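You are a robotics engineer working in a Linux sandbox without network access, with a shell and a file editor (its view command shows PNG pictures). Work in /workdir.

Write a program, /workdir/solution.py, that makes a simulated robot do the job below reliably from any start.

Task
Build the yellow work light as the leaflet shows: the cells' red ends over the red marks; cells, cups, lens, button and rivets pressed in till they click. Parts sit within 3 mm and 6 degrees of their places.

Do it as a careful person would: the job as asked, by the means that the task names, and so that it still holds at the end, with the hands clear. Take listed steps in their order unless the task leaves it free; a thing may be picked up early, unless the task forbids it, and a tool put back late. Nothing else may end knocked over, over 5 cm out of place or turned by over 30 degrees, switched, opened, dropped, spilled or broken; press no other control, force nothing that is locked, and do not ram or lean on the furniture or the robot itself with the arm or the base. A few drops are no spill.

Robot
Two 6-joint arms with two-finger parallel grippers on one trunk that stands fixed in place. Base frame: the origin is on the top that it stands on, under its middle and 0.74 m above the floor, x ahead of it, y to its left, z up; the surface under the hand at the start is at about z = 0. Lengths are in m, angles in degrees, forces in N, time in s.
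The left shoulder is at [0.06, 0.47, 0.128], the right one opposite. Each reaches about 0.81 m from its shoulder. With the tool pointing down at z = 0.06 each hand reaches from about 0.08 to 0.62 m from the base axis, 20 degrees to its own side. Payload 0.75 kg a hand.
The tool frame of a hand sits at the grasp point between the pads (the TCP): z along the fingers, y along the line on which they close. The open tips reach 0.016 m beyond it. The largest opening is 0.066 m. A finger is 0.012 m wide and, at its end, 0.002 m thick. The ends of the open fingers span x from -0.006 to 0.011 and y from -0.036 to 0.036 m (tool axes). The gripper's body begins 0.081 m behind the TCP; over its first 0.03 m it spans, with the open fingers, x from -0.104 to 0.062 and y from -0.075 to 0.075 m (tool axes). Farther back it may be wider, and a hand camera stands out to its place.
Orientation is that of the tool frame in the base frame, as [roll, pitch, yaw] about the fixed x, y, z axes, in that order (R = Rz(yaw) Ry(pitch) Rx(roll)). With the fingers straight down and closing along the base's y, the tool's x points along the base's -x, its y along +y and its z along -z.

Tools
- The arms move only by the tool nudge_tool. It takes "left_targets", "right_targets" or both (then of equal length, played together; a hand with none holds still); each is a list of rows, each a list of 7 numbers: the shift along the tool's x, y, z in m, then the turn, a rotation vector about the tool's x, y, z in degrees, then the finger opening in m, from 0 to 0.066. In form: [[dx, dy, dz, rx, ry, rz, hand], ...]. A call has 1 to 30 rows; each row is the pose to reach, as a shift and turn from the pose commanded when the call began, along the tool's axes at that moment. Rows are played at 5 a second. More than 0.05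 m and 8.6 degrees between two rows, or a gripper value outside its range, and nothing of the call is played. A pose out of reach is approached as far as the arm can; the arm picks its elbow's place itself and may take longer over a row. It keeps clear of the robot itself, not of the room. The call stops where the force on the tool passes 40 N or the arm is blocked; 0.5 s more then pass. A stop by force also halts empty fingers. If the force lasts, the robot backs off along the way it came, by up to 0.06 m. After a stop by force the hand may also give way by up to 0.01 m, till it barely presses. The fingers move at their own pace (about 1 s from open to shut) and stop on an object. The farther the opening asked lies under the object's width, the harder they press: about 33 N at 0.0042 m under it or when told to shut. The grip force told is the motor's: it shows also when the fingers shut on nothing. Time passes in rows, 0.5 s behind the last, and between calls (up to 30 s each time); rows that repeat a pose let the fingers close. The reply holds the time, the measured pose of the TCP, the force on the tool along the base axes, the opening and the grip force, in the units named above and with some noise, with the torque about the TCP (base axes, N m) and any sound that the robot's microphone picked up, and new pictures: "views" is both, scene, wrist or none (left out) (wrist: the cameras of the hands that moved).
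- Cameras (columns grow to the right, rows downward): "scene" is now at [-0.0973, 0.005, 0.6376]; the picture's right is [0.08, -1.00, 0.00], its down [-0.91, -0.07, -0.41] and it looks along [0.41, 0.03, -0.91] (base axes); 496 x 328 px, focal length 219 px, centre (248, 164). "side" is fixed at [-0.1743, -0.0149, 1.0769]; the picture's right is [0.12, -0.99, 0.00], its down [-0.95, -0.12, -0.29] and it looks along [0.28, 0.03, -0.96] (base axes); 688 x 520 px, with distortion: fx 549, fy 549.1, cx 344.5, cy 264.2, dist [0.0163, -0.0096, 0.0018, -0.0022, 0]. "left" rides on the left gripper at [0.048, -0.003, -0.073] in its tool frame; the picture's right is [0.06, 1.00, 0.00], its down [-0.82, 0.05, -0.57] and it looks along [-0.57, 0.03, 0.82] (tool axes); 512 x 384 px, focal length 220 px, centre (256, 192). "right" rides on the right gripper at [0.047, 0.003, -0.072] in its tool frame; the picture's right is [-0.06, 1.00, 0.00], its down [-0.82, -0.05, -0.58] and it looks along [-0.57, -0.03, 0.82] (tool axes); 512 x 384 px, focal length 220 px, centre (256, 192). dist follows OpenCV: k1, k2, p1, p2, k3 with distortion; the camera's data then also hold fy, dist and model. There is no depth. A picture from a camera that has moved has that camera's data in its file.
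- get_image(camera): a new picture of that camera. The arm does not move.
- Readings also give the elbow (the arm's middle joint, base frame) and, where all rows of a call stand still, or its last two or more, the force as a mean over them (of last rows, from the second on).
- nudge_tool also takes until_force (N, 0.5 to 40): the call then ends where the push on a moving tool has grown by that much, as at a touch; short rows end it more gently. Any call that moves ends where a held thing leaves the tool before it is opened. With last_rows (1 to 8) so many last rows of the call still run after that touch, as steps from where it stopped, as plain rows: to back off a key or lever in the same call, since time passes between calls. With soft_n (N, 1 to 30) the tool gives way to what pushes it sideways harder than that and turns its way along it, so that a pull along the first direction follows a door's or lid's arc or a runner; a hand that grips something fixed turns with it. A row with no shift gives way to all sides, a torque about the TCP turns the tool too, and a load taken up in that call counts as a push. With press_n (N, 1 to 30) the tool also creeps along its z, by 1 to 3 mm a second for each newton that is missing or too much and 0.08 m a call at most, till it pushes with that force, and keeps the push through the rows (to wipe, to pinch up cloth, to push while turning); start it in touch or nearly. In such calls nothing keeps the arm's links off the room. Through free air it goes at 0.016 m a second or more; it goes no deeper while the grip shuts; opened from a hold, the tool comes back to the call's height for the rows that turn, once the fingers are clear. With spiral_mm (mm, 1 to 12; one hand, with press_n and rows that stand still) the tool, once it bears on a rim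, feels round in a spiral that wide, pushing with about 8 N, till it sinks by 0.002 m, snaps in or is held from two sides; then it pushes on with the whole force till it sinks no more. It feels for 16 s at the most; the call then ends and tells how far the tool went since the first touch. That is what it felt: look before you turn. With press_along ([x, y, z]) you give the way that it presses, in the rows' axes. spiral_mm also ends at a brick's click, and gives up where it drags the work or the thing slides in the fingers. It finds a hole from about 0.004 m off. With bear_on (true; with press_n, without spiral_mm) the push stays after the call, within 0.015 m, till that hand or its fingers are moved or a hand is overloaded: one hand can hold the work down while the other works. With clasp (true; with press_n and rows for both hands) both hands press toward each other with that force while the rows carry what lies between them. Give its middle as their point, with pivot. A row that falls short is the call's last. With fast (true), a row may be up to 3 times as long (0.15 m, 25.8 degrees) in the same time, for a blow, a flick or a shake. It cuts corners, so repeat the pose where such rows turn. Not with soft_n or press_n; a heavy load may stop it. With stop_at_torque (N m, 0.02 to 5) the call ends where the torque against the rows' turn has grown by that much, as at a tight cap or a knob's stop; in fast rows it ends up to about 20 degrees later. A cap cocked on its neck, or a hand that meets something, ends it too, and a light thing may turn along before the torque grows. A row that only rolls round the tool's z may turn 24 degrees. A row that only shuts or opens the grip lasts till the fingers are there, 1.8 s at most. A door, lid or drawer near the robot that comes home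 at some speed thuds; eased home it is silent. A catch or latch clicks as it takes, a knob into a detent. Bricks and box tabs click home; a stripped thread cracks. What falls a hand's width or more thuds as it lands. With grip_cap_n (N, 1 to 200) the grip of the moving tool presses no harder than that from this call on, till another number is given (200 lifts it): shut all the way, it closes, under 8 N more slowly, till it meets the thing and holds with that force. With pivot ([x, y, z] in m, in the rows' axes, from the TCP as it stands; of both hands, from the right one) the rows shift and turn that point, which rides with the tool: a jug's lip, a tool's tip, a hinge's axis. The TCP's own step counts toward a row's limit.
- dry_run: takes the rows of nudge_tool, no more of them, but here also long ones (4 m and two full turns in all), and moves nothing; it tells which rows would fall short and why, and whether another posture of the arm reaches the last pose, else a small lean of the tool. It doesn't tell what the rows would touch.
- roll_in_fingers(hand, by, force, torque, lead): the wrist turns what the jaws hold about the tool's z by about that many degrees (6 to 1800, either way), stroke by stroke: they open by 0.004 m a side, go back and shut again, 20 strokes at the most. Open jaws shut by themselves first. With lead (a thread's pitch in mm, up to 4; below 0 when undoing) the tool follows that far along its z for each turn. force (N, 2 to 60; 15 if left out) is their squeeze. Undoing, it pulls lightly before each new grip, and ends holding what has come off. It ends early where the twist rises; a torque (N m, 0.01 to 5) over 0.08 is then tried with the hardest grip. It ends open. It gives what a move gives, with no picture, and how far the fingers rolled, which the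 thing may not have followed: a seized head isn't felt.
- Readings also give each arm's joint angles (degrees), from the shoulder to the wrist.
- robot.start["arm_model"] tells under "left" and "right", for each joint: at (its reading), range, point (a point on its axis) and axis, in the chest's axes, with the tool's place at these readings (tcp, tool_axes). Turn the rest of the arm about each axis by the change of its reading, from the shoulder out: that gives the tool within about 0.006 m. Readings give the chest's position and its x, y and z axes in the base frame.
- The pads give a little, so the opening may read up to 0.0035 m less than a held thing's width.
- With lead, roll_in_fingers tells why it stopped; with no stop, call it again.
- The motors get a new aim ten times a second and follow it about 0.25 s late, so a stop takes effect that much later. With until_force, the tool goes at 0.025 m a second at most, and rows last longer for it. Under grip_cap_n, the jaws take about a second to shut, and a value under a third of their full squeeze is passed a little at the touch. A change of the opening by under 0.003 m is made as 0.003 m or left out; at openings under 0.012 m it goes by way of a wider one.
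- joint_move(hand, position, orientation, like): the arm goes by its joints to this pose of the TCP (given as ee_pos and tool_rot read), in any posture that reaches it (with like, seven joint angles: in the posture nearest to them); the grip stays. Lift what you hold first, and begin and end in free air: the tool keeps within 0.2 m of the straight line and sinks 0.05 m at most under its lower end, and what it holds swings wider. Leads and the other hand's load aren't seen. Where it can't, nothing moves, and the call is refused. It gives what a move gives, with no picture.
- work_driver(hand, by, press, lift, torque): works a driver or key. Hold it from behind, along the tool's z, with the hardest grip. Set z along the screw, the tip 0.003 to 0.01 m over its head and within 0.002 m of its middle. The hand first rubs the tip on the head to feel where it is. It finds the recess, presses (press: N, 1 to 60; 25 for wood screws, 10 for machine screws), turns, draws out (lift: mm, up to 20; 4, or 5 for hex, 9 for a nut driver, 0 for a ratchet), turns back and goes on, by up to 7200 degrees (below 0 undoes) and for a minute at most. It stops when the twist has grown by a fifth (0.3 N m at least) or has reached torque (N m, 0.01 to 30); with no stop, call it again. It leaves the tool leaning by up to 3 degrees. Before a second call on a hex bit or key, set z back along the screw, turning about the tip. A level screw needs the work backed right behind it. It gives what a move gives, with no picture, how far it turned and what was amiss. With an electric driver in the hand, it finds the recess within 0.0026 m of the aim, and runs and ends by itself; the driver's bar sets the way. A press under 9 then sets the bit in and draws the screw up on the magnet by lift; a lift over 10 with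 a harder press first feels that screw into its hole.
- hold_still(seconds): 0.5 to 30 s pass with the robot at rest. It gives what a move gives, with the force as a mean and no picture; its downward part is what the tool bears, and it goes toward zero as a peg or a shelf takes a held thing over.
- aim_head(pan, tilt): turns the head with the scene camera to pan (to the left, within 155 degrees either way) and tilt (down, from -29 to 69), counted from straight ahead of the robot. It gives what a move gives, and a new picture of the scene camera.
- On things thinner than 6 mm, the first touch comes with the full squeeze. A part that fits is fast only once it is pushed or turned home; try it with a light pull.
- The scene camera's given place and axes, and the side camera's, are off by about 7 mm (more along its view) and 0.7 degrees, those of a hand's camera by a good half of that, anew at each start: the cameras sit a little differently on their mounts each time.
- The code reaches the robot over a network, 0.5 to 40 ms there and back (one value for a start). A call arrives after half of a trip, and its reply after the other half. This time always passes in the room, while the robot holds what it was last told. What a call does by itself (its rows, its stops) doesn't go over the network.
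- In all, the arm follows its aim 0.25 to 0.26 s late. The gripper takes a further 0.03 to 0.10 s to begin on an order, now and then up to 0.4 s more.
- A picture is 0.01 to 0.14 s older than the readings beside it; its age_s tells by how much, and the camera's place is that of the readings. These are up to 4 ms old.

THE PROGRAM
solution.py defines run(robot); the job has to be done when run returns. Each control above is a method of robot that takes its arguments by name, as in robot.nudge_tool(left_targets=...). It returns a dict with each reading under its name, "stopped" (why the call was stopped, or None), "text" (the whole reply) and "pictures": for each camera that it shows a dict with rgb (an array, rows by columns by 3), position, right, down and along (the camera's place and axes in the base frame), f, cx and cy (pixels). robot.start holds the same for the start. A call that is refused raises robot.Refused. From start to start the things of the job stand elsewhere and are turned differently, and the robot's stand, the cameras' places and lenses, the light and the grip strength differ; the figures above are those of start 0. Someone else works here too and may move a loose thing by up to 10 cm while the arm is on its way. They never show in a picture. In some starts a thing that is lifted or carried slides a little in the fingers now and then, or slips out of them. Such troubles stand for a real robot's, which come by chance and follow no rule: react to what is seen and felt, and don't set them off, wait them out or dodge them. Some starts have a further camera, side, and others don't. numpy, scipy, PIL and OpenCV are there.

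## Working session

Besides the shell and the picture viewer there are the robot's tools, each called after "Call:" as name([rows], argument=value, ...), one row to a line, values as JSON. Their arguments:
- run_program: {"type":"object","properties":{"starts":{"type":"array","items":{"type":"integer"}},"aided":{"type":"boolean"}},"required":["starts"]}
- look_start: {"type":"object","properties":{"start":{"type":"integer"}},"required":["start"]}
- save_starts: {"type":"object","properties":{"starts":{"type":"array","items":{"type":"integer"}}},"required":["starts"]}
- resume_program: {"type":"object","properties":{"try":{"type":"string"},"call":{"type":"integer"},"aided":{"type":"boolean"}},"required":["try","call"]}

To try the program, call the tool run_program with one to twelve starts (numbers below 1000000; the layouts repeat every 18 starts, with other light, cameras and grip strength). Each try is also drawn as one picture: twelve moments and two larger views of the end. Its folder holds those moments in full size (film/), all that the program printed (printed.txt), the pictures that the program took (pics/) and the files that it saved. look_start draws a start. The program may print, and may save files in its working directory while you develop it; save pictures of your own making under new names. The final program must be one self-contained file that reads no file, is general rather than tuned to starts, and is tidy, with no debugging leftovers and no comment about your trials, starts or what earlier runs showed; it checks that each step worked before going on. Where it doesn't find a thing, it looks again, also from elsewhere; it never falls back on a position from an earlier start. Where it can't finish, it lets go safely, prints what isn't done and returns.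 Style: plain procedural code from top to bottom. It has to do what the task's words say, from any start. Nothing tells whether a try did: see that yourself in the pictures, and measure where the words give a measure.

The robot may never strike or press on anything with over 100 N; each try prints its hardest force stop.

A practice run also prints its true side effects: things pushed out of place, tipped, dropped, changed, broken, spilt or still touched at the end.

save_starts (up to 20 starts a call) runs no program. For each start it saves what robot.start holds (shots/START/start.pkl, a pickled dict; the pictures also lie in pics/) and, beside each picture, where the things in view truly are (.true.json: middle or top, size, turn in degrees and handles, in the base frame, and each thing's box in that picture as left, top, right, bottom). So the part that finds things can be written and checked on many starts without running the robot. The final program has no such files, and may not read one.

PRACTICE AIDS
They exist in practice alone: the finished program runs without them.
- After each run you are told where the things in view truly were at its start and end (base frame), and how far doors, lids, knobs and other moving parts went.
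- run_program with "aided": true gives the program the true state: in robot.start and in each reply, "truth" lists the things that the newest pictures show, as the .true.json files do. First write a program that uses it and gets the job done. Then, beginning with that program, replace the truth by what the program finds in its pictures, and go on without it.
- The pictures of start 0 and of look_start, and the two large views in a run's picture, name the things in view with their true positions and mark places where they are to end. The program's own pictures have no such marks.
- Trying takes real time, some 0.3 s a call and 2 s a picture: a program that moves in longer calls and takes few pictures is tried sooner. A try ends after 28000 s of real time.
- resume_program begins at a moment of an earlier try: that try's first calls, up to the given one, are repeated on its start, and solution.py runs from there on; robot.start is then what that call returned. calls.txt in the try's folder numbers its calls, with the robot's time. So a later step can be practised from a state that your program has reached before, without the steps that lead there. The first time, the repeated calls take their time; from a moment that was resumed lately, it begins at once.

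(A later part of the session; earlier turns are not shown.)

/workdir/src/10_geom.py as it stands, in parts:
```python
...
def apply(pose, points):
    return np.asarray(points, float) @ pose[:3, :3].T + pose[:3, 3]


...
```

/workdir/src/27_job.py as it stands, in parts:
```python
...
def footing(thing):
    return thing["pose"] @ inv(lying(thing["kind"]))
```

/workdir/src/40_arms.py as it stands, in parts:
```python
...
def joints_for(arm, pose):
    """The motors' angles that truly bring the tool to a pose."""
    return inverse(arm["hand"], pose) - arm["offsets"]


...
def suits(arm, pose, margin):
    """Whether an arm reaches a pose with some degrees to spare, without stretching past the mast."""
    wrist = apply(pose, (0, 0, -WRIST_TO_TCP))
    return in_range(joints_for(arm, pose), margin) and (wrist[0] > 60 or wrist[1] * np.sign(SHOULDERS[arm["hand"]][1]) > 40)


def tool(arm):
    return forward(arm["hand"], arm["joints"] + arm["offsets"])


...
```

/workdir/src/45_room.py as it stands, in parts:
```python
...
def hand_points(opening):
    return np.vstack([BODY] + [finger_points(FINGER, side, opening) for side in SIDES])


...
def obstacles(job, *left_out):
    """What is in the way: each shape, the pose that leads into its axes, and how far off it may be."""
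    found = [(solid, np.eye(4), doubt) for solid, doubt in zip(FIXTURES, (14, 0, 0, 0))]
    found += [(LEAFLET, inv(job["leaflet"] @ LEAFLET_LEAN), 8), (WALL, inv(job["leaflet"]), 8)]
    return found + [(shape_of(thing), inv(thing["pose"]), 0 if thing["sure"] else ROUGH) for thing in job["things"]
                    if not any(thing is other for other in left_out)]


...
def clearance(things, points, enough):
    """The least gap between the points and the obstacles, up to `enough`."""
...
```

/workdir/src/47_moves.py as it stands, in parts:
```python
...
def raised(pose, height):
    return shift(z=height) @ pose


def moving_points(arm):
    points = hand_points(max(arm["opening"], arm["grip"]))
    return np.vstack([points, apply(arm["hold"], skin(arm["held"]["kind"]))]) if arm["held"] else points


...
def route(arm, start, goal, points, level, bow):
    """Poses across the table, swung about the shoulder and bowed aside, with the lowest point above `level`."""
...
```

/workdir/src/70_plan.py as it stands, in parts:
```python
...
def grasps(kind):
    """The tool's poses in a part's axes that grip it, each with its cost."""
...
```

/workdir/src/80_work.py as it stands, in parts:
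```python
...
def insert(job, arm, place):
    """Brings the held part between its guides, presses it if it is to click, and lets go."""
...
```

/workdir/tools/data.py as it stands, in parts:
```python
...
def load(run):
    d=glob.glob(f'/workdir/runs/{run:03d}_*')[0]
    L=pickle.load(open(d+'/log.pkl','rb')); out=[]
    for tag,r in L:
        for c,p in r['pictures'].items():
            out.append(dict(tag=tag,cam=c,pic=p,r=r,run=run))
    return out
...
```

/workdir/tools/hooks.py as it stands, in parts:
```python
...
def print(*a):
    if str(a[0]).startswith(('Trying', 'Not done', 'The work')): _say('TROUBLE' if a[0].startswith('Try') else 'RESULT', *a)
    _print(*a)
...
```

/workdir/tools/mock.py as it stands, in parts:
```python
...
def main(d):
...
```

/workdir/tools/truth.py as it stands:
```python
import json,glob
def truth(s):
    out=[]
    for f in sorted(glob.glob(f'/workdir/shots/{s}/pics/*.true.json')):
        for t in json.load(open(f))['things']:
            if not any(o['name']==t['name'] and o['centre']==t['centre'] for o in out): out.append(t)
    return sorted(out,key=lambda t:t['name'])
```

```bash
cd /workdir && cat src/80_work* src/90_run*; cat tools/hooks.py; cat tools/mk.sh
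```

```text
# ---------------------------------------------------------------------------------------------
# Picking up, laying down and pressing in
# ---------------------------------------------------------------------------------------------

ASIDES = [(0, 0), (0, 0), (0, 0), (1, 0.7), (-1, -0.7), (-1, 0.7), (1, -0.7)]


def pick(job, thing, choice):
    arm, grasp, kind = choice["arm"], choice["grasp"], thing["kind"]
    hover = apply(thing["pose"], skin(kind))[:, 2].max() - apply(thing["pose"] @ grasp, TIP[:3, 3])[2] + 10
    arm["tried"] += [thing["pose"] @ grasp, choice["target"] @ grasp]
    take_turn(job, arm)
    arm["grip"] = choice["opening"]
    travel(job, arm, raised(thing["pose"] @ grasp, hover + 8))
    run_up(job, arm, raised(thing["pose"] @ grasp, hover))
    if not locate(job, look(job, arm), thing, 9):
        raise Trouble("the %s has moved" % kind)
    goal = thing["pose"] @ grasp
    align(job, arm, raised(goal, hover), TIP[:3, 3], 1.3)
    sink(job, arm, goal)
    if height_over(arm, goal) > 3:
        rise(job, arm, hover)
        raise Trouble("the fingers did not get round the %s" % kind)
    set_grip(job, arm, 0)
    arm.update(held=thing, hold=inv(stepped(grasp, step_between(goal, tool(arm)) * (1, 0, 1, 0, 1, 0))))
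    if not on_light(job, kind, thing["pose"]):
        thing["home"] = thing["pose"]
    check_hold(arm)
    rise(job, arm, 22)
    check_hold(arm)
    find_hold(job, arm, look(job, arm))


def let_go(job, arm, height):
    thing = arm["held"]
    thing["pose"], arm["held"] = tool(arm) @ arm["hold"], None
    set_grip(job, arm, GRIPS[thing["kind"]]["width"] + 7)
    rise(job, arm, height)
    set_grip(job, arm, 66)


def lay_down(job, arm, target):
    thing = arm["held"]
    travel(job, arm, raised(target, 20) @ inv(arm["hold"]))
    find_hold(job, arm, look(job, arm))
    run_up(job, arm, raised(target, 10) @ inv(arm["hold"]))
    sink(job, arm, raised(target, -2) @ inv(arm["hold"]))
    let_go(job, arm, apply(target, skin(thing["kind"]))[:, 2].max() + 20)
    thing["pose"] = resting(job, thing["kind"], thing["pose"])[0]
    locate(job, look(job, arm), thing, 12)


def set_aside(job, thing, site, then=None):
    choice = plan_aside(job, thing, site, then)
    if choice is None:
        raise Trouble("the %s cannot be gripped" % thing["kind"])
    pick(job, thing, choice)
    lay_down(job, choice["arm"], choice["target"])


def put_back(job, arm):
    """Lays the held part where it came from, or on another free spot."""
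    thing = arm["held"]
    around, opening = obstacles(job, thing), GRIPS[thing["kind"]]["width"] + 7
    for spots in chain([[thing["home"]]], islice(free_spots(job, thing, job["back"]["pose"]), 10)):
        costs = [pose_cost(arm, spot @ inv(arm["hold"]), opening, around, 45) for spot in spots]
        if min(costs) < np.inf:
            return lay_down(job, arm, spots[np.argmin(costs)])
    raise Trouble("there is no room for the %s" % thing["kind"])


def feel(job, arm):
    """Feels round in a small spiral for the way in."""
    play(job, arm, [arm["aim"]] * 2, press_n=6, spiral_mm=3, press_along=(-tool(arm)[2, :3]).tolist())
    arm.update(aim=arm["joints"], adrift=True)


def press(job, arm, forces):
    """Bears straight down with the fingertips, harder and harder, till something clicks."""
    aim, q, clicks = aim_at(arm, arm["joints"]), arm["joints"] + arm["offsets"], job["clicks"]
    levers = np.array([((tool(arm) - forward(arm["hand"], q + step)) @ TIP)[2, 3] for step in np.eye(6) * 0.01]) / (10 * RAD)
    for force in forces:
        reply = play(job, arm, [aim + GIVE * levers * (force - less) for less in (3, 0, 0)])
        if job["clicks"] > clicks or reply["stopped"]:
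            break
    play(job, arm, [(arm["aim"] + aim_at(arm, arm["joints"])) / 2, arm["joints"] + lead(arm["joints"], 0)])


def track_light(job, view):
    """Corrects the light's pose as far as a picture adds to what is known."""
    back = job["back"]
    fit = refine(view, shape_of(back), back["pose"], belief(back["pose"], (1, 1, 1, 0.3, 0.3, 0.3)), neighbours(job, back), (4, 3, 2.5, 2))
    if fit["score"] > 0.4 and fit["count"] > 15:
        back["pose"] = fit["pose"]


def doubt_at(point, certainty):
    """How far sideways a point of the light may be off, where a picture gives its pose this certainty."""
    lever = np.c_[np.eye(3), np.cross(np.eye(3), point).T * RAD][:2]
    return np.sqrt(np.linalg.eigvalsh(lever @ np.linalg.inv(certainty / 8 + belief(np.eye(4), (5, 5, 2, 1, 1, 3))[1]) @ lever.T).max())


def foresee(job, arm, pose):
    """The certainty that a picture from this pose would give of the light, past the held part."""
    back, view = job["back"], dict(arm["optics"], pose=pose @ arm["mount"])
    lines = outline(view, shape_of(back), back["pose"], [(shape_of(arm["held"]), pose @ arm["hold"])])
    seen = inv(view["pose"]) @ back["pose"]
    slopes = edge_slopes(view, seen, lines["edges"][:, :3], image_normals(view, seen, lines["edges"])[1])
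    return 0.6 * slopes.T @ (slopes * lines["weight"][:, None])


def sight_seat(job, arm, goal, seat):
    """Looks at the light past the held part, from near the pose at which the part goes in."""
    back, around, choices = job["back"], obstacles(job, arm["held"]), []
    beside = unit(goal[:3, 1] * (1, 1, 0))
    for forth, aside in ((forth, aside) for forth in (-15, 15, 50, 85) for aside in (0, -60, 60)):
        pose = within_reach(arm, shift(*(forth * np.cross((0, 0, 1), beside) + aside * beside)) @ raised(goal, 30))
        if suits(arm, pose, 0) and clearance(around, apply(pose, moving_points(arm)), 8) >= 8:
            choices.append((doubt_at(seat, foresee(job, arm, pose)), np.hypot(forth, aside) / 250, pose))
    for doubt, _, pose in sorted(choices, key=lambda choice: sum(choice[:2]))[:3]:
        travel(job, arm, pose, easing=0.6)
        view = look(job, arm)
        if (locate(job, view, back, 10) or locate(job, view, back, 28)) and doubt_at(seat, back["certainty"]) < doubt + 1.2:
            return
    job["light lost"] = True
    raise Trouble("the light is not where it was")


def insert(job, arm, place):
    """Brings the held part between its guides, presses it if it is to click, and lets go."""
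    back, kind, clicks = job["back"], arm["held"]["kind"], job["clicks"]
    fit = FITS[kind]
    hover, pressed = fit["entry"] - fit["release"] + 5, fit["clicks"] and not fit["release"]

    def goal(height, aside=(0, 0)):
        return back["pose"] @ shift(*aside, height) @ place @ inv(arm["hold"])

    def under(height):
        return job["clicks"] > clicks or height_over(arm, goal(-fit["release"])) < height

    for attempt, aside in enumerate(ASIDES):
        sight_seat(job, arm, goal(hover), place[:3, 3])
        travel(job, arm, goal(hover + 5), 4)
        run_up(job, arm, goal(hover))
        view = look(job, arm)
        find_hold(job, arm, view)
        track_light(job, view)
        align(job, arm, goal(hover, aside), arm["hold"][:3, 3], 0.6)
        sink(job, arm, goal(0 if fit["release"] else -2, aside))
        check_hold(arm)
        if not under(fit["snug"]) and attempt % 2:
            feel(job, arm)
        if pressed and job["clicks"] == clicks and under(max(fit["snug"], 6)):
            press(job, arm, (10, 17, 24, 31))
        if job["clicks"] > clicks or under(fit["snug"] + 0.25 * attempt) and (attempt or not pressed):
            return let_go(job, arm, 45)
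        rise(job, arm, 10 - height_over(arm, goal(hover)))
    raise Trouble("the %s does not go in" % kind)


def tamp(job, thing):
    """Presses a part that stands in its guides with the fingertips."""
    kind, back = thing["kind"], job["back"]
    top = apply(inv(back["pose"]), thing["pose"][:3, 3] * (1, 1, 0) + (0, 0, apply(thing["pose"], skin(kind))[:, 2].max()))
    opening, around = 12 if kind == "cup" else 0, obstacles(job, thing)
    choices = [(arm, shift(*top) @ turn(z=yaw) @ turn(y=180 - lean) @ inv(TIP), lean)
               for arm in job["arms"].values() for yaw in range(0, 360, 30) for lean in (0, 12, -12, 24)]
    costs = [pose_cost(arm, back["pose"] @ place, opening, around, 40) + abs(lean) / 4
             + np.linalg.norm(step_between(tool(arm), back["pose"] @ place)) / 150 for arm, place, lean in choices]
    if min(costs) == np.inf:
        raise Trouble("the %s cannot be pressed" % kind)
    arm, place, _ = choices[np.argmin(costs)]
    arm["tried"].append(back["pose"] @ place)
    take_turn(job, arm)
    arm["grip"] = opening
    travel(job, arm, raised(back["pose"] @ place, 22))
    locate(job, look(job, arm), back, 10)
    run_up(job, arm, raised(back["pose"] @ place, 8))
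    align(job, arm, raised(back["pose"] @ place, 8), TIP[:3, 3], 1.2)
    clicks = job["clicks"]
    sink(job, arm, raised(back["pose"] @ place, -14))
    if job["clicks"] == clicks:
        press(job, arm, (12, 19, 26, 33, 50))
    rise(job, arm, 45)
    set_grip(job, arm, 66)


def add_to_light(job, thing, seat):
    back, (x, y, z) = job["back"], seat[:3, 3]
    if thing["kind"] == "cell":
        added = [box(x - 32.5, x + 21.3, -6.5, 6.5, 5, 19, "green", False), box(x + 21.3, x + 32.5, -6.5, 6.5, 5, 19, "red", False)]
    else:
        added = [(form, tuple(np.add(size, (x, y, z, x, y, z) if form == "box" else (x, y, z, z, 0, 0))), surface, edges)
                 for form, size, surface, edges in SOLIDS[thing["kind"]] if (form, surface) != ("box", "hole")]
    back["solids"] = back.get("solids", SOLIDS["back"]) + added
    back["shape"] = shape(back["solids"], 2.5)
    forget(job, thing)
    job["left"][thing["kind"]] -= 1
    for arm in job["arms"].values():
        arm["tried"] = []


def next_part(job, kind):
    if not things_of(job, kind):
        survey(job, kind)
    if not things_of(job, kind):
        job["refuted"] = []
        raise Trouble("no %s is in sight" % kind)
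    return min(things_of(job, kind), key=lambda thing: -1 if thing.get("tried") else from_shoulder(
        nearer_arm(job, thing)["hand"], thing["pose"][:3, 3]))


def lies_home(job, view, thing, seat):
    """Whether a picture leaves no doubt that a part lies level and down on its seat."""
    if not locate(job, view, thing, 6):
        return True
    off = step_between(job["back"]["pose"] @ seat, thing["pose"])
    return off[2] < 2.8 and (inv(job["back"]["pose"]) @ thing["pose"])[2, 2] > np.cos(3.5 * RAD)


def fit_part(job, kind, seat):
    """One go at a step of the leaflet; tells whether the step is done."""
    thing = next_part(job, kind)
    if not inspect(job, nearer_arm(job, thing), thing):
        return False
    targets = seats(job, kind, seat)
    choice = plan(job, thing, thing["pose"], targets)
    if choice["cost"] > 18:
        set_aside(job, thing, job["back"]["pose"], targets)
        return False
    arm, place = choice["arm"], inv(job["back"]["pose"]) @ choice["target"]
    pick(job, thing, choice)
    clicks, thing["tried"] = job["clicks"], True
    insert(job, arm, place)
    view = look(job, arm)
    track_light(job, view)
    if FITS[kind]["clicks"] and job["clicks"] == clicks:
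        tamp(job, thing)
    done = job["clicks"] > clicks if FITS[kind]["clicks"] else lies_home(job, view, thing, seat)
    if done:
        add_to_light(job, thing, seat)
    return done


def recover(job):
    """Frees the hands after a trouble, and finds the light again if it was lost."""
    for arm in job["arms"].values():
        thing = arm["held"]
        if thing and not holding(arm):
            thing.update(pose=resting(job, thing["kind"], tool(arm) @ arm["hold"])[0], sure=False)
            arm["held"] = None
            rise(job, arm, 35)
        if arm["held"]:
            put_back(job, arm)
        elif arm["grip"] < 66:
            rise(job, arm, 20)
            set_grip(job, arm, 66)
    if job["light lost"]:
        job["light lost"] = not seek(job, nearer_arm(job, job["back"]), job["back"])


def prepare_site(job):
    """One go at getting the back to where it can be built on; tells whether it is there."""
    back = job["back"]
    site, near = choose_site(job)
    if np.linalg.norm(step_between(site, back["pose"])[[0, 1, 5]]) < 12:
        return True
    arm = nearer_arm(job, back)
    for gap, thing in near:
        if not thing["sure"]:
            inspect(job, arm, thing)
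            return False
    if near and near[0][0] < 14:
        if inspect(job, arm, near[0][1]):
            set_aside(job, near[0][1], site)
        return False
    choice = plan(job, back, back["pose"], [site, site @ turn(z=180)])
    if choice["cost"] == np.inf:
        raise Trouble("the back cannot be gripped")
    job["light lost"] = True
    pick(job, back, choice)
    lay_down(job, choice["arm"], choice["target"])
    job["light lost"] = False
    return True


def persist(job, tries, step, *details):
    for _ in range(tries):
        try:
            recover(job)
            if step(job, *details):
                return True
        except Trouble as trouble:
            print("Trying again:", trouble)
    return False


def find_back(job):
    back = job["back"] = next_part(job, "back")
    rough = back["pose"]
    if not calibrate(job, nearer_arm(job, back)):
        forget(job, back)
        return False
    bias = (back["pose"] - rough)[:3, 3]
    if np.linalg.norm(bias) < 28:
        job["bias"], job["leaflet"] = job["bias"] + bias, shift(*bias) @ job["leaflet"]
        for thing in job["things"]:
            thing["pose"] = thing["pose"] if thing["sure"] else shift(*bias) @ thing["pose"]
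    return True


def ready_arms(job):
    job["light lost"] = not all(arm["known"] or calibrate(job, arm) for arm in job["arms"].values())
    return not job["light lost"]


def new_job(robot):
    arms = {hand: {"hand": hand, "offsets": np.zeros(6), "mount": nominal_mount(hand), "known": False,
                   "grip": 66.0, "adrift": True, "held": None, "tried": []} for hand in SHOULDERS}
    job = {"robot": robot, "arms": arms, "things": [], "refuted": [], "bias": np.zeros(3), "leaflet": flat(470, 0, 0),
           "leaflet seen": False, "light lost": False, "clicks": 0,
           "left": {kind: max(1, sum(kind == step[0] for step in STEPS)) for kind in FOOTPRINTS}}
    take_readings(job, robot.start)
    for arm in arms.values():
        arm["aim"] = arm["joints"]
    return job


def clear_hands(job):
    for arm in job["arms"].values():
        park(job, arm)
    return True


def build(job, steps):
    """Works through the leaflet's steps, and gives those that are left."""
    while steps and persist(job, 7, fit_part, *steps[0]):
        steps = steps[1:]
    return steps


def run(robot):
    job = new_job(robot)
    ready = persist(job, 4, find_back) and persist(job, 16, prepare_site) and persist(job, 3, ready_arms)
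    left = build(job, STEPS) if ready else STEPS
    persist(job, 3, clear_hands)
    print("Not done: " + ", ".join(kind for kind, _ in left) if left else "The work light is built.")


# ===== development hooks (not part of the final program) =====
import pickle as _pk, time as _time, copy as _copy, os as _os, traceback as _tb
np.set_printoptions(precision=1, suppress=True, linewidth=220)
_S = {'calls': 0, 't': 0, 'truth': None, 'job': None, 'snaps': []}
_OUT = []
def _say(*a):
    line = '%3d %5.0f ' % (_S['calls'], _S['t']) + ' '.join(str(x) for x in a)
    _OUT.append(line)
    with open('trace.txt', 'a') as f: f.write(line + '\n')
class _Robot:
    def __init__(self, r): self._r = r; self.start = r.start; self.Refused = r.Refused
    def __getattr__(self, n):
        def call(**k):
            r = getattr(self._r, n)(**k)
            if n != 'dry_run': _S['calls'] += 1
            _S['t'] = r.get('time', _S['t'])
            if r.get('truth'): _S['truth'] = r['truth']
            extra = [l for l in r['text'].split('\n') if not l.startswith(('time', 'left', 'right', 'chest', 'head', 'stops so', 'truth'))]
            if extra and n != 'dry_run': _say('   TEXT', ' | '.join(extra)[:260])
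            _S['last'] = r
            return r
        return call
def _p(T): return np.r_[T[:3, 3], Rotation.from_matrix(T[:3, :3]).as_euler('xyz', degrees=True)]
def _state(job): return _pk.dumps({k: v for k, v in job.items() if k != 'robot'})
def _wrap(name, after=None, before=None):
    if name not in globals(): return
    f = globals()[name]
    def g(*a, **k):
        b = before(*a, **k) if before else None
        t = _time.process_time(); r = f(*a, **k); _S['dt'] = _time.process_time() - t
        if after: after(r, b, *a, **k)
        return r
    globals()[name] = g
def _true(name):
    T = _S['truth'] or []
    T = T['things'] if isinstance(T, dict) else T
    return [t for t in T if name in t['name']]
_NAMES = {'back': 'light back', 'front': 'light front'}
def _rel():
    b = _true('light back')
    if not b: return ''
    B = flat(b[0]['centre'][0] * 1000, b[0]['centre'][1] * 1000, b[0]['yaw']); out = []
    for t in _true(''):
        c = apply(inv(B), np.array(t['centre']) * 1000)
        if abs(c[0]) < 110 and abs(c[1]) < 32 and t is not b[0]: out.append('%s%s y%d t%d' % (t['name'].split()[-1], c, wrap(t['yaw'] - b[0]['yaw']), t['tilt']))
    return 'back %s %s | ' % (b[0]['centre'], b[0]['yaw']) + '; '.join(out[-5:])
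def _look(r, b, job, arm):
    _S['snaps'].append((_S['calls'], arm['hand'], _state(job), {k: v for k, v in r['picture'].items() if k != 'rgb'}, _S['truth']))
_wrap('look', _look)
_wrap('best_fit', lambda r, b, job, view, thing, radius: _say('  fit', thing['kind'], 'r%d' % radius, 's%.2f n%.0f' % (r['score'], r['count']), 'step', step_between(thing['pose'], r['pose']), 'at', _p(r['pose'] @ inv(lying(thing['kind'])))[[0, 1, 2, 5]], '%.1fs' % _S['dt']))
_wrap('find_hold', lambda r, b, job, arm, view: _say('  hold', r, (np.linalg.inv(np.eye(4)) @ np.eye(4) is None) or '', 'step', step_between(inv(b), inv(arm['hold'])) * -1, 'open %.1f' % arm['opening']), lambda job, arm, view: arm['hold'])
_wrap('track_light', lambda r, b, job, view: _say('  track', step_between(b, job['back']['pose'])), lambda job, view: job['back']['pose'])
_wrap('solve_arm', lambda r, b, arm, s, *a: _say('  solve', arm['hand'], len(s), 'misfit %.2f' % r[1], 'off', arm['offsets'], 'mount', step_between(arm['first mount'], arm['mount']), 'back', _p(r[0])[[0, 1, 5]], '%.1fs' % _S['dt']))
_wrap('sight_back', lambda r, b, *a: r[0] is None and _say('  sight_back failed'))
_wrap('sight_seat', lambda r, b, job, arm, goal, seat: _say('  sight', step_between(goal, tool(arm))[:2].round(), 'doubt %.2f' % doubt_at(seat, job['back']['certainty']), 'foreseen %.2f' % doubt_at(seat, foresee(job, arm, tool(arm)))))
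def _plan(r, b, job, thing, pose, targets):
    if pose is thing['pose']: _say(' plan', thing['kind'], 'cost %.1f' % r['cost'], *((r['arm']['hand'], 'open', r['opening'], 'tool', _p(pose @ r['grasp']), '->', _p(r['target'] @ r['grasp'])) if 'arm' in r else ()), '%.1fs' % _S['dt'])
_wrap('plan', _plan)
_wrap('choose_site', lambda r, b, job: _say(' site', _p(r[0])[[0, 1, 5]], [(round(g), t['kind'], t['sure']) for g, t in r[1]]))
_wrap('take_stock', lambda r, b, job, view: _say(' stock', 'leaf', _p(job['leaflet'])[[0, 1, 5]], ' '.join('%s(%.0f,%.0f)' % (t['kind'], *footing(t)[:2, 3]) for t in job['things']), '%.1fs' % _S['dt']))
def _miss(arm, goal, point=TIP[:3, 3]): return np.r_[apply(tool(arm), point) - apply(goal, point), goal[:3, :3] @ step_between(goal, tool(arm))[3:]]
_wrap('align', lambda r, b, job, arm, goal, point, tol: _say('  align', _S['calls'] - b[0], 'from', b[1], 'to', _miss(arm, goal, point), 'trim', np.round(arm['bias'] * 100).astype(int)), lambda job, arm, goal, point, tol: (_S['calls'], _miss(arm, goal, point)))
def _sink_before(job, arm, goal): _S['sink'] = (goal, [])
def _sink_after(r, b, job, arm, goal): _say('  sink', ' '.join(_S['sink'][1]), 'miss', _miss(arm, goal)); _S['sink'] = None
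_wrap('sink', _sink_after, _sink_before)
_wrap('play', lambda r, b, job, arm, *a, **k: _S.get('sink') and _S['sink'][1].append('%.1f,%.1f,%.1f/%.0f' % (*_miss(arm, _S['sink'][0])[:3], arm['force'][2])))
_wrap('reset_aim', lambda r, b, job, arm: _say('  reset', arm['hand'], np.round((arm['aim'] - arm['joints']) * 100).astype(int)))
_wrap('set_grip', lambda r, b, job, arm, o: o == 0 and _say('  grip %.1f' % arm['opening'], _S['last'][arm['hand'] + '_grasp_force']))
def _press_before(job, arm, *a): _S['sink'] = (tool(arm), [])
def _press_after(r, b, job, arm, *a): _say('  press', ' '.join(_S['sink'][1])); _S['sink'] = None
_wrap('press', _press_after, _press_before)
_wrap('add_to_light', lambda r, b, job, thing, seat: _say('DONE', thing['kind'], 'by hand', _p(inv(job['back']['pose']) @ thing['pose'])[:3] - seat[:3, 3], _rel()))
_wrap('feel', lambda r, b, job, arm: _say('  feel moved', _miss(arm, b), 'F', arm['force']), lambda job, arm: tool(arm))
_print = print
def print(*a):
    if str(a[0]).startswith(('Trying', 'Not done', 'The work')): _say('TROUBLE' if a[0].startswith('Try') else 'RESULT', *a)
    _print(*a)
_wrap('tamp', None, lambda job, thing: _say(' tamp', _rel()))
_wrap('inspect', lambda r, b, job, arm, thing: _say(' inspect', thing['kind'], r))
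def _checkpoint(job, kind, seat):
    n = [i for i, s in enumerate(STEPS) if s[1] is seat][0]; _S['job'] = job
    _say('STEP', n, kind)
    _pk.dump((n, _S['calls'], _state(job)), open('ck_%03d.pkl' % _S['calls'], 'wb'))
    if n >= _STOP: raise SystemExit
_wrap('fit_part', None, _checkpoint)
_run = run
def run(robot):
    R = _Robot(robot)
    try:
        if _RESUME:
            n, _S['calls'], st = _pk.load(open(_RESUME, 'rb')); job = _pk.loads(st); job['robot'] = R
            job.setdefault('clicks', 0); job.setdefault('light lost', False); take_readings(job, robot.start)
            for arm in job['arms'].values(): arm['adrift'] = True
            build(job, STEPS[n:]); persist(job, 3, clear_hands)
        else:
            _run(R)
    except SystemExit:
        pass
    except Exception:
        _say('CRASH', _tb.format_exc()[-900:]); print(_OUT[-1])
    finally:
        _say('END', 'cpu %.0f' % _time.process_time()); print(_OUT[-1])
        _pk.dump(_S['snaps'], open('snaps.pkl', 'wb'))
#!/bin/bash
# mk.sh [stop step] [resume checkpoint]; mk.sh final
cd /workdir
if [ "$1" = final ]; then cat src/[0-9]*.py > solution.py; else
(cat src/[0-9]*.py tools/hooks.py; echo "_STOP, _RESUME = ${1:-99}, '$2'") > solution.py; fi
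python3 -c "import ast;ast.parse(open('solution.py').read())" && wc -l solution.py
```

```bash
cd /workdir && cat tools/mock.py; cat tools/ed.py; cat tools/tr.sh
```

```text
"""Planner check with a perfect robot and perfect sight."""
import sys,glob,pickle,os,time
sys.path.insert(0,'/workdir/tools')
from truth import truth
src=''.join(open(f).read() for f in sorted(glob.glob('/workdir/src/[0-9]*.py'))); exec(src)
np.set_printoptions(precision=0,suppress=True,linewidth=200)
NAMES={'back':'light back','front':'light front'}
class Mock:
    class Refused(Exception): pass
    def __init__(s,d):
        s.L=pickle.load(open(d+'/log.pkl','rb')); s.start=s.L[0][1]; s.cmd={h:read_pose(s.start,h) for h in SHOULDERS}; s.open={h:.066 for h in SHOULDERS}; s.t=0; s.q={}
    def reply(s):
        r={'stopped':None,'text':'click','heard':'snap' if sys._getframe(3).f_back.f_code.co_name=='press' else None,'time':s.t}
        for h in SHOULDERS:
            a=inverse(h,s.cmd[h]); q=s.q[h]=np.clip(s.q.get(h,a),a-lead(a,1),a-lead(a,-1)); T=forward(h,q); r[h+'_ee_pos']=T[:3,3]/1000; r[h+'_tool_rot']=Rotation.from_matrix(T[:3,:3]).as_euler('xyz',degrees=True)
            r[h+'_joint angles']=[0]*7; r[h+'_opening']=GRIPS[s.kind]['width']/1000 if s.open[h]==0 else s.open[h]; r[h+'_force']=[0,0,0]; r[h+'_grasp_force']=0
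            r[h+'_elbow']=(shift(*SHOULDERS[h])@turn(z=q[0])@turn(y=q[1])@shift(ELBOW_OFFSET,0,UPPER_ARM))[:3,3]/1000
        return r
    def nudge_tool(s,**k):
        for h in SHOULDERS:
            rows=k.get(h+'_targets')
            if rows:
                P=[s.cmd[h]]+[stepped(s.cmd[h],np.array(r[:6])*[1000,1000,1000,1,1,1]) for r in rows]
                for a,b in zip(P,P[1:]):
                    e=step_between(a,b); assert np.linalg.norm(e[:3])<50 and np.linalg.norm(e[3:])<8.6,('row too long',e)
                s.cmd[h]=P[-1]
                for p in P[1:]: a=inverse(h,p); s.q[h]=np.clip(s.q.get(h,a),a-lead(a,1),a-lead(a,-1))
                pass; s.open[h]=rows[-1][6]; s.t+=len(rows)/5+.5
        return s.reply()
    def joint_move(s,hand,position,orientation,like): s.cmd[hand]=read_pose({hand+'_ee_pos':position,hand+'_tool_rot':orientation},hand); return s.reply()
    def dry_run(s,**k): return {'text':'every row is in reach'}
    def aim_head(s,pan,tilt): return dict(s.reply(),pictures=s.L[{0:1,20:2,-20:3}.get(pan,1)][1]['pictures'])
def main(d):
    global look,locate,find_hold,track_light,calibrate,locate_around,pick,plan,choose_site,new_job
    R=Mock(d); n=int(d.split('start')[1]); tr=truth(n%18); out=[]
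    def settle(job,thing):
        if thing.get('true') or thing['kind']=='stand': thing['sure']=True; return True
        c=[t for t in tr if NAMES.get(thing['kind'],thing['kind']) in t['name'] and not t.get('used')]
        if not c: return False
        t=min(c,key=lambda t:np.linalg.norm(np.array(t['centre'][:2])*1000-footing(thing)[:2,3]))
        if np.linalg.norm(np.array(t['centre'][:2])*1000-footing(thing)[:2,3])>35: return False
        t['used']=True; P=flat(t['centre'][0]*1000,t['centre'][1]*1000,t['yaw']+(90 if thing['kind']=='rivet' else 0))
        thing.update(pose=resting(job,thing['kind'],P@lying(thing['kind']))[0],sure=True,true=True); return True
    def look(job,arm):
        v={'pose':tool(arm)@arm['mount'],'f':220,'centre':np.array([256,192]),'open':np.ones((384,512),np.float32)}; hide_fingers(v,arm['mount'],arm['opening']); arm['optics']=v
        job['back']['certainty']=np.eye(6)*1000; return v
    locate=lambda job,view,thing,radius:settle(job,thing)
    find_hold=lambda *a:True; track_light=lambda *a:True
    def locate_around(job,view,point):
        for t in job['things']:
            if np.linalg.norm(t['pose'][:2,3]-point[:2])<70+reach_of(t): settle(job,t)
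    def calibrate(job,arm):
        take_turn(job,arm); look_at(job,arm,job['back'],215,30); settle(job,job['back'])
        V=viewpoints(job,arm,raised(job['back']['pose'],15)[:3,3],175,((0, 0), (22, 0), (-12, 0), (8, -20), (8, 20)),18); out.append(f'views{len(V)}')
        for g,_,_ in spread_out(V,6): travel(job,arm,g,15,.6)
        arm['known']=True; return True
    def pick(job,thing,choice,f=O['pick']):
        R.kind=thing['kind']; out.append(f"{thing['kind'][:3]}{choice['arm']['hand'][0].upper()}{choice['cost']:.0f}"); f(job,thing,choice)
    globals()['print']=lambda *a,**k: out.append('['+' '.join(map(str,a))+']')
    def new_job(robot,f=O['new_job']): R.job=f(robot); return R.job
    t0=time.process_time()
    try: run(R)
    except Exception as e:
        import traceback; out.append(traceback.format_exc()[-400:])
    b=R.job['back']['pose']; __builtins__.print(n%18,f'sim{R.t:.0f} cpu{time.process_time()-t0:.0f}',np.r_[b[:2,3],heading(b[:,0])],' '.join(out),flush=True)
O=dict(pick=pick,recover=recover,new_job=new_job)
if __name__=='__main__':
    for n in sys.argv[1:]: main(glob.glob(f'/workdir/runs/01[01]_start{int(n)+18}')[0])
def sub(f, a, b):
    f='/workdir/src/'+f if not f.startswith(('/','tools')) else f
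    s=open(f).read(); assert s.count(a)==1, (f,s.count(a),a[:80]); open(f,'w').write(s.replace(a,b))
def fn(f, name, new):
    """replace a top-level function"""
    import re
    f='/workdir/src/'+f; s=open(f).read()
    m=re.search(r'^def %s\(.*?(?=^\S|\Z)'%name, s, re.S|re.M); 
    m=re.search(r'^def %s\((?:.*\n)(?:(?:[ \t].*)?\n)*'%name, s, re.M); assert m,(f,name)
    tail='\n\n' if m.end()<len(s) else ''
    open(f,'w').write(s[:m.start()]+(new.strip('\n')+'\n'+tail if new.strip() else '')+s[m.end():])
#!/bin/bash
# tr.sh RUN START FROM TO [pattern] [width]
sed 's/  */ /g; s/\[ /[/g; s/ \]/]/g; s/-0\. /0 /g; s/0\. /0 /g; s/ [0-9.]*s$//; s/ miss \[.*//' /workdir/runs/$(printf %03d $1)_start$2/trace.txt | awk -v a=$3 -v b=$4 '$1+0>=a && $1+0<=b' | grep -E "${5:-.}" | cut -c1-${6:-170}
```

```bash
cd /workdir && cat > /tmp/dbg13.py <<'E'
import sys; sys.argv=['x']
exec(open('/workdir/tools/mock.py').read().replace("if __name__=='__main__':","if 0:"))
import builtins,traceback
_tr=travel
def travel(job,arm,goal,margin=14,easing=0.4):
    try: _tr(job,arm,goal,margin,easing)
    except Trouble as t:
        if not hasattr(travel,'n'):
            travel.n=1
            pickle.dump(({k:v for k,v in job.items() if k!='robot'},arm['hand'],goal,margin),open('/tmp/fail13.pkl','wb'))
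            builtins.print([f.name for f in traceback.extract_stack()][-5:])
        raise
_sa=set_aside
def set_aside(job,thing,site,then=None):
    try: _sa(job,thing,site,then)
    except Trouble as t:
        if 'gripped' in str(t): pickle.dump(({k:v for k,v in job.items() if k!='robot'},thing,then),open('/tmp/fail1.pkl','wb')); raise SystemExit
        raise
main(glob.glob('/workdir/runs/01[01]_start%d'%(int(os.environ['L'])+18))[0])
E
(L=13 OMP_NUM_THREADS=1 python3 /tmp/dbg13.py & L=1 OMP_NUM_THREADS=1 python3 /tmp/dbg13.py; wait) 2>&1 | cut -c1-300
cat > /tmp/d2.py <<'E'
import glob,pickle
exec(''.join(open(f).read() for f in sorted(glob.glob('/workdir/src/[0-9]*.py'))))
np.set_printoptions(precision=0,suppress=True,linewidth=200)
P=lambda T:np.r_[T[:3,3],Rotation.from_matrix(T[:3,:3]).as_euler('xyz',degrees=True)]
job,hand,goal,margin=pickle.load(open('/tmp/fail13.pkl','rb')); arm=job['arms'][hand]
print(hand,P(tool(arm)),arm['joints'],'->',P(goal),joints_for(arm,goal),margin,arm['held'] and arm['held']['kind'])
print([(t['kind'],P(footing(t))[[0,1,2,5]]) for t in job['things']])
start,points=tool(arm),moving_points(arm)
for level in (16,45,75,100,150):
    poses=route(arm,start,raised(goal,10),points,level,(0,0)); way=np.array([joints_for(arm,p) for p in poses])
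    print(level,way.min(0),way.max(0),abs(np.diff(way,axis=0)).max(),[round(clearance([o],np.vstack([apply(p,points) for p in poses[1:-1]]),30)) for o in obstacles(job,arm['held'])])
job,thing,then=pickle.load(open('/tmp/fail1.pkl','rb'))
print([(t['kind'],P(footing(t))[[0,1,2,5]],t['sure']) for t in job['things']]); print(P(footing(thing)))
around=obstacles(job,thing)
for arm in job['arms'].values():
  for c,g in grasps('rivet'):
    p=thing['pose']@g; print(arm['hand'],round(c*8),P(p)[3:],joints_for(arm,p),suits(arm,p,4),[round(clearance([o],apply(p,hand_points(18)),30)) for o in around])
E
python3 /tmp/d2.py
```

```text
['fit_part', 'inspect', 'seek', 'look_at', 'travel']
13 sim625 cpu18 [238.  36. -15.] views51 lenL3 bacL2 views37 celL10 celL3 swiL1 strR1 cupR1 cupL1 cupR4 cupR1 froR1 lenL6 butL4 rivL13 [Trying again: no clear way] [Trying again: no clear way] [Trying again: no clear way] [Trying again: no clear way] [Trying again: no clear way] [Trying again: no cl
left [ 139.   43.   98. -179.   -1.   75.] [-80.  19.  89.  -0.  73.  25.] -> [507. 393.  94. 180.   0. 180.] [-10.  22.  86.   0.  72. -10.] 12 None
[('back', array([238.,  36.,   0., -15.])), ('stand', array([200., 347.,   0.,  78.])), ('rivet', array([420., 220.,   0.,   0.])), ('rivet', array([345., 113.,   0.,  29.])), ('rivet', array([483., 393.,   0.,   0.]))]
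16 [-80.  19.  84.  -0.  73. -10.] [-10.  21.  89.  -0.  74.  25.] 2.3245704554909654 [30, 30, 30, 30, -38, 19, 26, 30, 30, 30, 30]
45 [-80.  19.  84.  -0.  73. -10.] [-10.  21.  89.  -0.  74.  25.] 2.3245704554909654 [30, 30, 30, 30, -38, 19, 26, 30, 30, 30, 30]
75 [-80.  19.  84.  -0.  73. -10.] [-10.  21.  89.  -0.  74.  25.] 2.3245704554909654 [30, 30, 30, 30, -38, 19, 26, 30, 30, 30, 30]
100 [-80.  18.  83.  -0.  76. -10.] [-10.  21.  87.   0.  76.  25.] 2.3245704554909707 [30, 30, 30, 30, -33, 19, 30, 30, 30, 30, 30]
150 [-80.  16.  76.  -0.  85. -10.] [-10.  19.  80.  -0.  85.  25.] 2.3245704554909636 [30, 30, 30, 30, -15, 19, 30, 30, 30, 30, 30]
[('back', array([154.,  60.,   0., -75.]), True), ('stand', array([267.,  85.,   0.,  96.]), True), ('rivet', array([365.,  62.,   0.,   0.]), False), ('rivet', array([413., 249.,   0.,   0.]), False), ('rivet', array([257., 149.,   6., 106.]), True)]
[257. 149.   6.   0.   0. 106.]
left 0 [180.   0. -74.] [ -58.   15.  112.    0.   53. -164.] True [30, 30, 30, 30, 30, 30, 30, -3, 30, 30]
left 0 [-180.    0.  106.] [-59.  16. 111.  -0.  54.  15.] True [30, 30, 30, 30, 30, 30, 30, -3, 30, 30]
left 10 [180.  10. -74.] [ -60.   20.  104.    3.   66. -167.] True [30, 30, 30, 30, 30, 30, 30, -3, 30, 30]
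left 10 [-180.   10.  106.] [-57.  10. 119.  -4.  41.  20.] True [30, 30, 30, 30, 30, 30, 30, -4, 30, 30]
left 10 [180. -10. -74.] [ -57.   10.  121.   -5.   40. -159.] True [30, 30, 30, 30, 30, 30, 30, -4, 30, 30]
left 10 [-180.  -10.  106.] [-60.  21. 102.   3.  66.  13.] True [30, 30, 30, 30, 30, 30, 30, -3, 30, 30]
left 20 [180.  20. -74.] [ -61.   27.   95.    5.   78. -169.] False [30, 30, 30, 30, 30, 30, 30, -3, 30, 30]
left 20 [-180.   20.  106.] [-55.   6. 127. -14.  28.  30.] True [30, 30, 30, 30, 30, 30, 30, -5, 30, 30]
left 20 [180. -20. -74.] [ -55.    6.  128.  -14.   27. -149.] True [30, 30, 30, 30, 30, 30, 30, -4, 30, 30]
left 20 [-180.  -20.  106.] [-61.  28.  93.   4.  79.  11.] True [30, 30, 30, 30, 30, 30, 27, -2, 30, 30]
left 30 [180.  30. -74.] [ -62.   33.   86.    6.   90. -169.] False [30, 30, 30, 30, 30, 30, 27, -2, 30, 30]
left 30 [180.  30. 106.] [-53.   4. 134. -39.  17.  56.] True [30, 30, 30, 30, 30, 30, 30, -5, 30, 30]
left 30 [180. -30. -74.] [ -52.    4.  136.  -41.   16. -121.] True [30, 30, 30, 30, 30, 30, 30, -4, 30, 30]
left 30 [180. -30. 106.] [-62.  35.  84.   6.  90.  11.] True [30, 30, 30, 30, 30, 30, 22, -2, 23, 30]
left 39 [180.  39. -74.] [ -62.   40.   78.    7.  101. -170.] False [30, 30, 30, 30, 30, 30, 21, -1, 23, 30]
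left 39 [-180.   39.  106.] [-51.   3. 141. -93.  15. 112.] False [30, 30, 30, 30, 30, 30, 30, -5, 30, 30]
left 45 [-180.   45.  -74.] [ -63.   44.   73.    8.  108. -170.] False [30, 30, 30, 30, 30, 30, 21, -1, 12, 30]
left 45 [180.  45. 106.] [ -49.    4.  144. -121.   20.  141.] True [30, 30, 30, 30, 30, 30, 30, -5, 30, 30]
right 0 [180.   0. -74.] [ 73.  70.  11.   0.  98. -33.] False [30, 30, 30, 30, 30, 30, 30, -3, 30, 30]
right 0 [-180.    0.  106.] [ 72.  70.  11.  -0.  98. 146.] False [30, 30, 30, 30, 30, 30, 30, -3, 30, 30]
right 10 [180.  10. -74.] [ 71.  70.  11.   6.  90. -35.] False [30, 30, 30, 30, 30, 30, 30, -3, 30, 30]
right 10 [-180.   10.  106.] [ 74.  71.  11.  -6. 106. 147.] False [30, 30, 30, 30, 30, 30, 30, -4, 30, 30]
right 10 [180. -10. -74.] [ 74.  71.  11.  -5. 106. -33.] False [30, 30, 30, 30, 30, 30, 30, -4, 30, 30]
right 10 [-180.  -10.  106.] [ 70.  70.  11.   6.  90. 145.] False [30, 30, 30, 30, 30, 30, 30, -3, 30, 30]
right 20 [180.  20. -74.] [ 69.  62.  28.  12.  74. -39.] False [30, 30, 30, 30, 30, 30, 30, -3, 30, 30]
right 20 [-180.   20.  106.] [ 75.  72.  11. -11. 114. 146.] False [30, 30, 30, 30, 30, 30, 30, -5, 30, 30]
right 20 [180. -20. -74.] [ 76.  72.  11. -11. 114. -33.] False [30, 30, 30, 30, 30, 30, 30, -4, 30, 30]
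right 20 [-180.  -20.  106.] [ 68.  59.  34.  13.  71. 140.] False [30, 30, 30, 30, 30, 30, 27, -2, 30, 30]
right 30 [180.  30. -74.] [ 67.  52.  50.  23.  56. -49.] True [30, 30, 30, 30, 30, 30, 27, -2, 30, 30]
right 30 [180.  30. 106.] [ 77.  73.  11. -17. 121. 145.] False [30, 30, 30, 30, 30, 30, 30, -5, 30, 30]
right 30 [180. -30. -74.] [ 77.  74.  11. -16. 121. -34.] False [30, 30, 30, 30, 30, 30, 30, -4, 30, 30]
right 30 [180. -30. 106.] [ 66.  51.  53.  23.  54. 130.] True [30, 30, 30, 30, 30, 30, 22, -2, 23, 30]
right 39 [180.  39. -74.] [ 65.  48.  62.  36.  45. -62.] True [30, 30, 30, 30, 30, 30, 21, -1, 23, 30]
right 39 [-180.   39.  106.] [ 78.  75.  11. -22. 127. 144.] False [30, 30, 30, 30, 30, 30, 30, -5, 30, 30]
right 45 [-180.   45.  -74.] [ 64.  47.  67.  48.  40. -73.] True [30, 30, 30, 30, 30, 30, 21, -1, 12, 30]
right 45 [180.  45. 106.] [ 78.  76.  11. -26. 131. 142.] False [30, 30, 30, 30, 30, 30, 30, -5, 30, 30]
```

```bash
cd /workdir && cat tools/truth.py; python3 - <<'E'
import sys; sys.path.insert(0,'tools')
from truth import truth
import numpy as np
for n in (1,6,7,14,3,13,16,0):
    T=truth(n); s=[t for t in T if 'stand' in t['name']][0]
    a=np.radians(s['yaw']); R=np.array([[np.cos(a),np.sin(a)],[-np.sin(a),np.cos(a)]])
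    for t in T:
        l=R@(np.array(t['centre'][:2])-s['centre'][:2])*1000
        if t is not s and abs(l[0])<125 and abs(l[1])<62: print(n,t['name'],l.round(1),t['centre'][2],(t['yaw']-s['yaw'])%360,t.get('tilt'))
E
ls runs | tail -30
```

```text
import json,glob
def truth(s):
    out=[]
    for f in sorted(glob.glob(f'/workdir/shots/{s}/pics/*.true.json')):
        for t in json.load(open(f))['things']:
            if not any(o['name']==t['name'] and o['centre']==t['centre'] for o in out): out.append(t)
    return sorted(out,key=lambda t:t['name'])
010_start19
010_start20
010_start21
010_start22
010_start23
010_start24
010_start25
010_start26
010_start27
010_start28
010_start29
011_start30
011_start31
011_start32
011_start33
011_start34
011_start35
012_start18
012_start20
013_start18
014_start18
014_start23
014_start32
014_start35
015_start23
015_start32
016_start18
016_start23
016_start32
016_start35Traceback (most recent call last):
  File "<stdin>", line 5, in <module>
IndexError: list index out of range
```

```bash
cd /workdir && python3 - <<'E'
import sys; sys.path.insert(0,'tools')
from truth import truth
import numpy as np
print(sorted(set(t['name'] for t in truth(1)))); print([t for t in truth(1) if 'rivet' in t['name']])
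E
ls shots/1/pics; ls runs/010_start19 runs/010_start19/pics | head -40
```

```text
['bar lens', 'beam cup', 'lamp strip', 'lithium cell', 'push rivet', 'rubber button', 'switch board', 'work light back', 'work light front']
[{'name': 'push rivet', 'centre': [0.246, 0.22, 0.006], 'size': [0.012, 0.012, 0.023], 'yaw': -169.0, 'tilt': 90, 'foot_top_z': [0.0, 0.012], 'box': [418, 0, 435, 9]}, {'name': 'push rivet', 'centre': [0.257, 0.149, 0.012], 'size': [0.012, 0.012, 0.023], 'yaw': 16.0, 'tilt': 90, 'foot_top_z': [0.006, 0.018], 'box': [349, 0, 359, 19]}, {'name': 'push rivet', 'centre': [0.368, 0.059, 0.006], 'size': [0.012, 0.012, 0.023], 'yaw': -150.0, 'tilt': 90, 'foot_top_z': [0.0, 0.012], 'box': [248, 112, 267, 123]}, {'name': 'push rivet', 'centre': [0.423, 0.247, 0.006], 'size': [0.012, 0.012, 0.023], 'yaw': -113.0, 'tilt': 90, 'foot_top_z': [0.0, 0.012], 'box': [388, 158, 404, 168]}]
000_left.json
000_left.png
000_left.true.json
000_right.json
000_right.png
000_right.true.json
000_scene.json
000_scene.png
000_scene.true.json
000_side.json
000_side.png
000_side.true.json
runs/010_start19:
calls.txt
film
film.png
log.pkl
pics
printed.txt
solution.py

runs/010_start19/pics:
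000_left.json
000_left.png
000_right.json
000_right.png
000_scene.json
000_scene.png
000_side.json
000_side.png
004_scene.json
004_scene.png
005_scene.json
005_scene.png
006_scene.json
006_scene.png
```

```bash
cd /workdir && python3 - <<'E'
import cv2,numpy as np
ims=[]
for s in (1,6,7,14):
    for c in ('left','side'):
        im=cv2.imread(f'shots/{s}/pics/000_{c}.png')
        if im is not None and c=='left': ims.append(cv2.resize(im,(640,480)))
cv2.imwrite('v/a.png',np.vstack([np.hstack(ims[:2]),np.hstack(ims[2:4])]))
E
```

```text
(no output)
```

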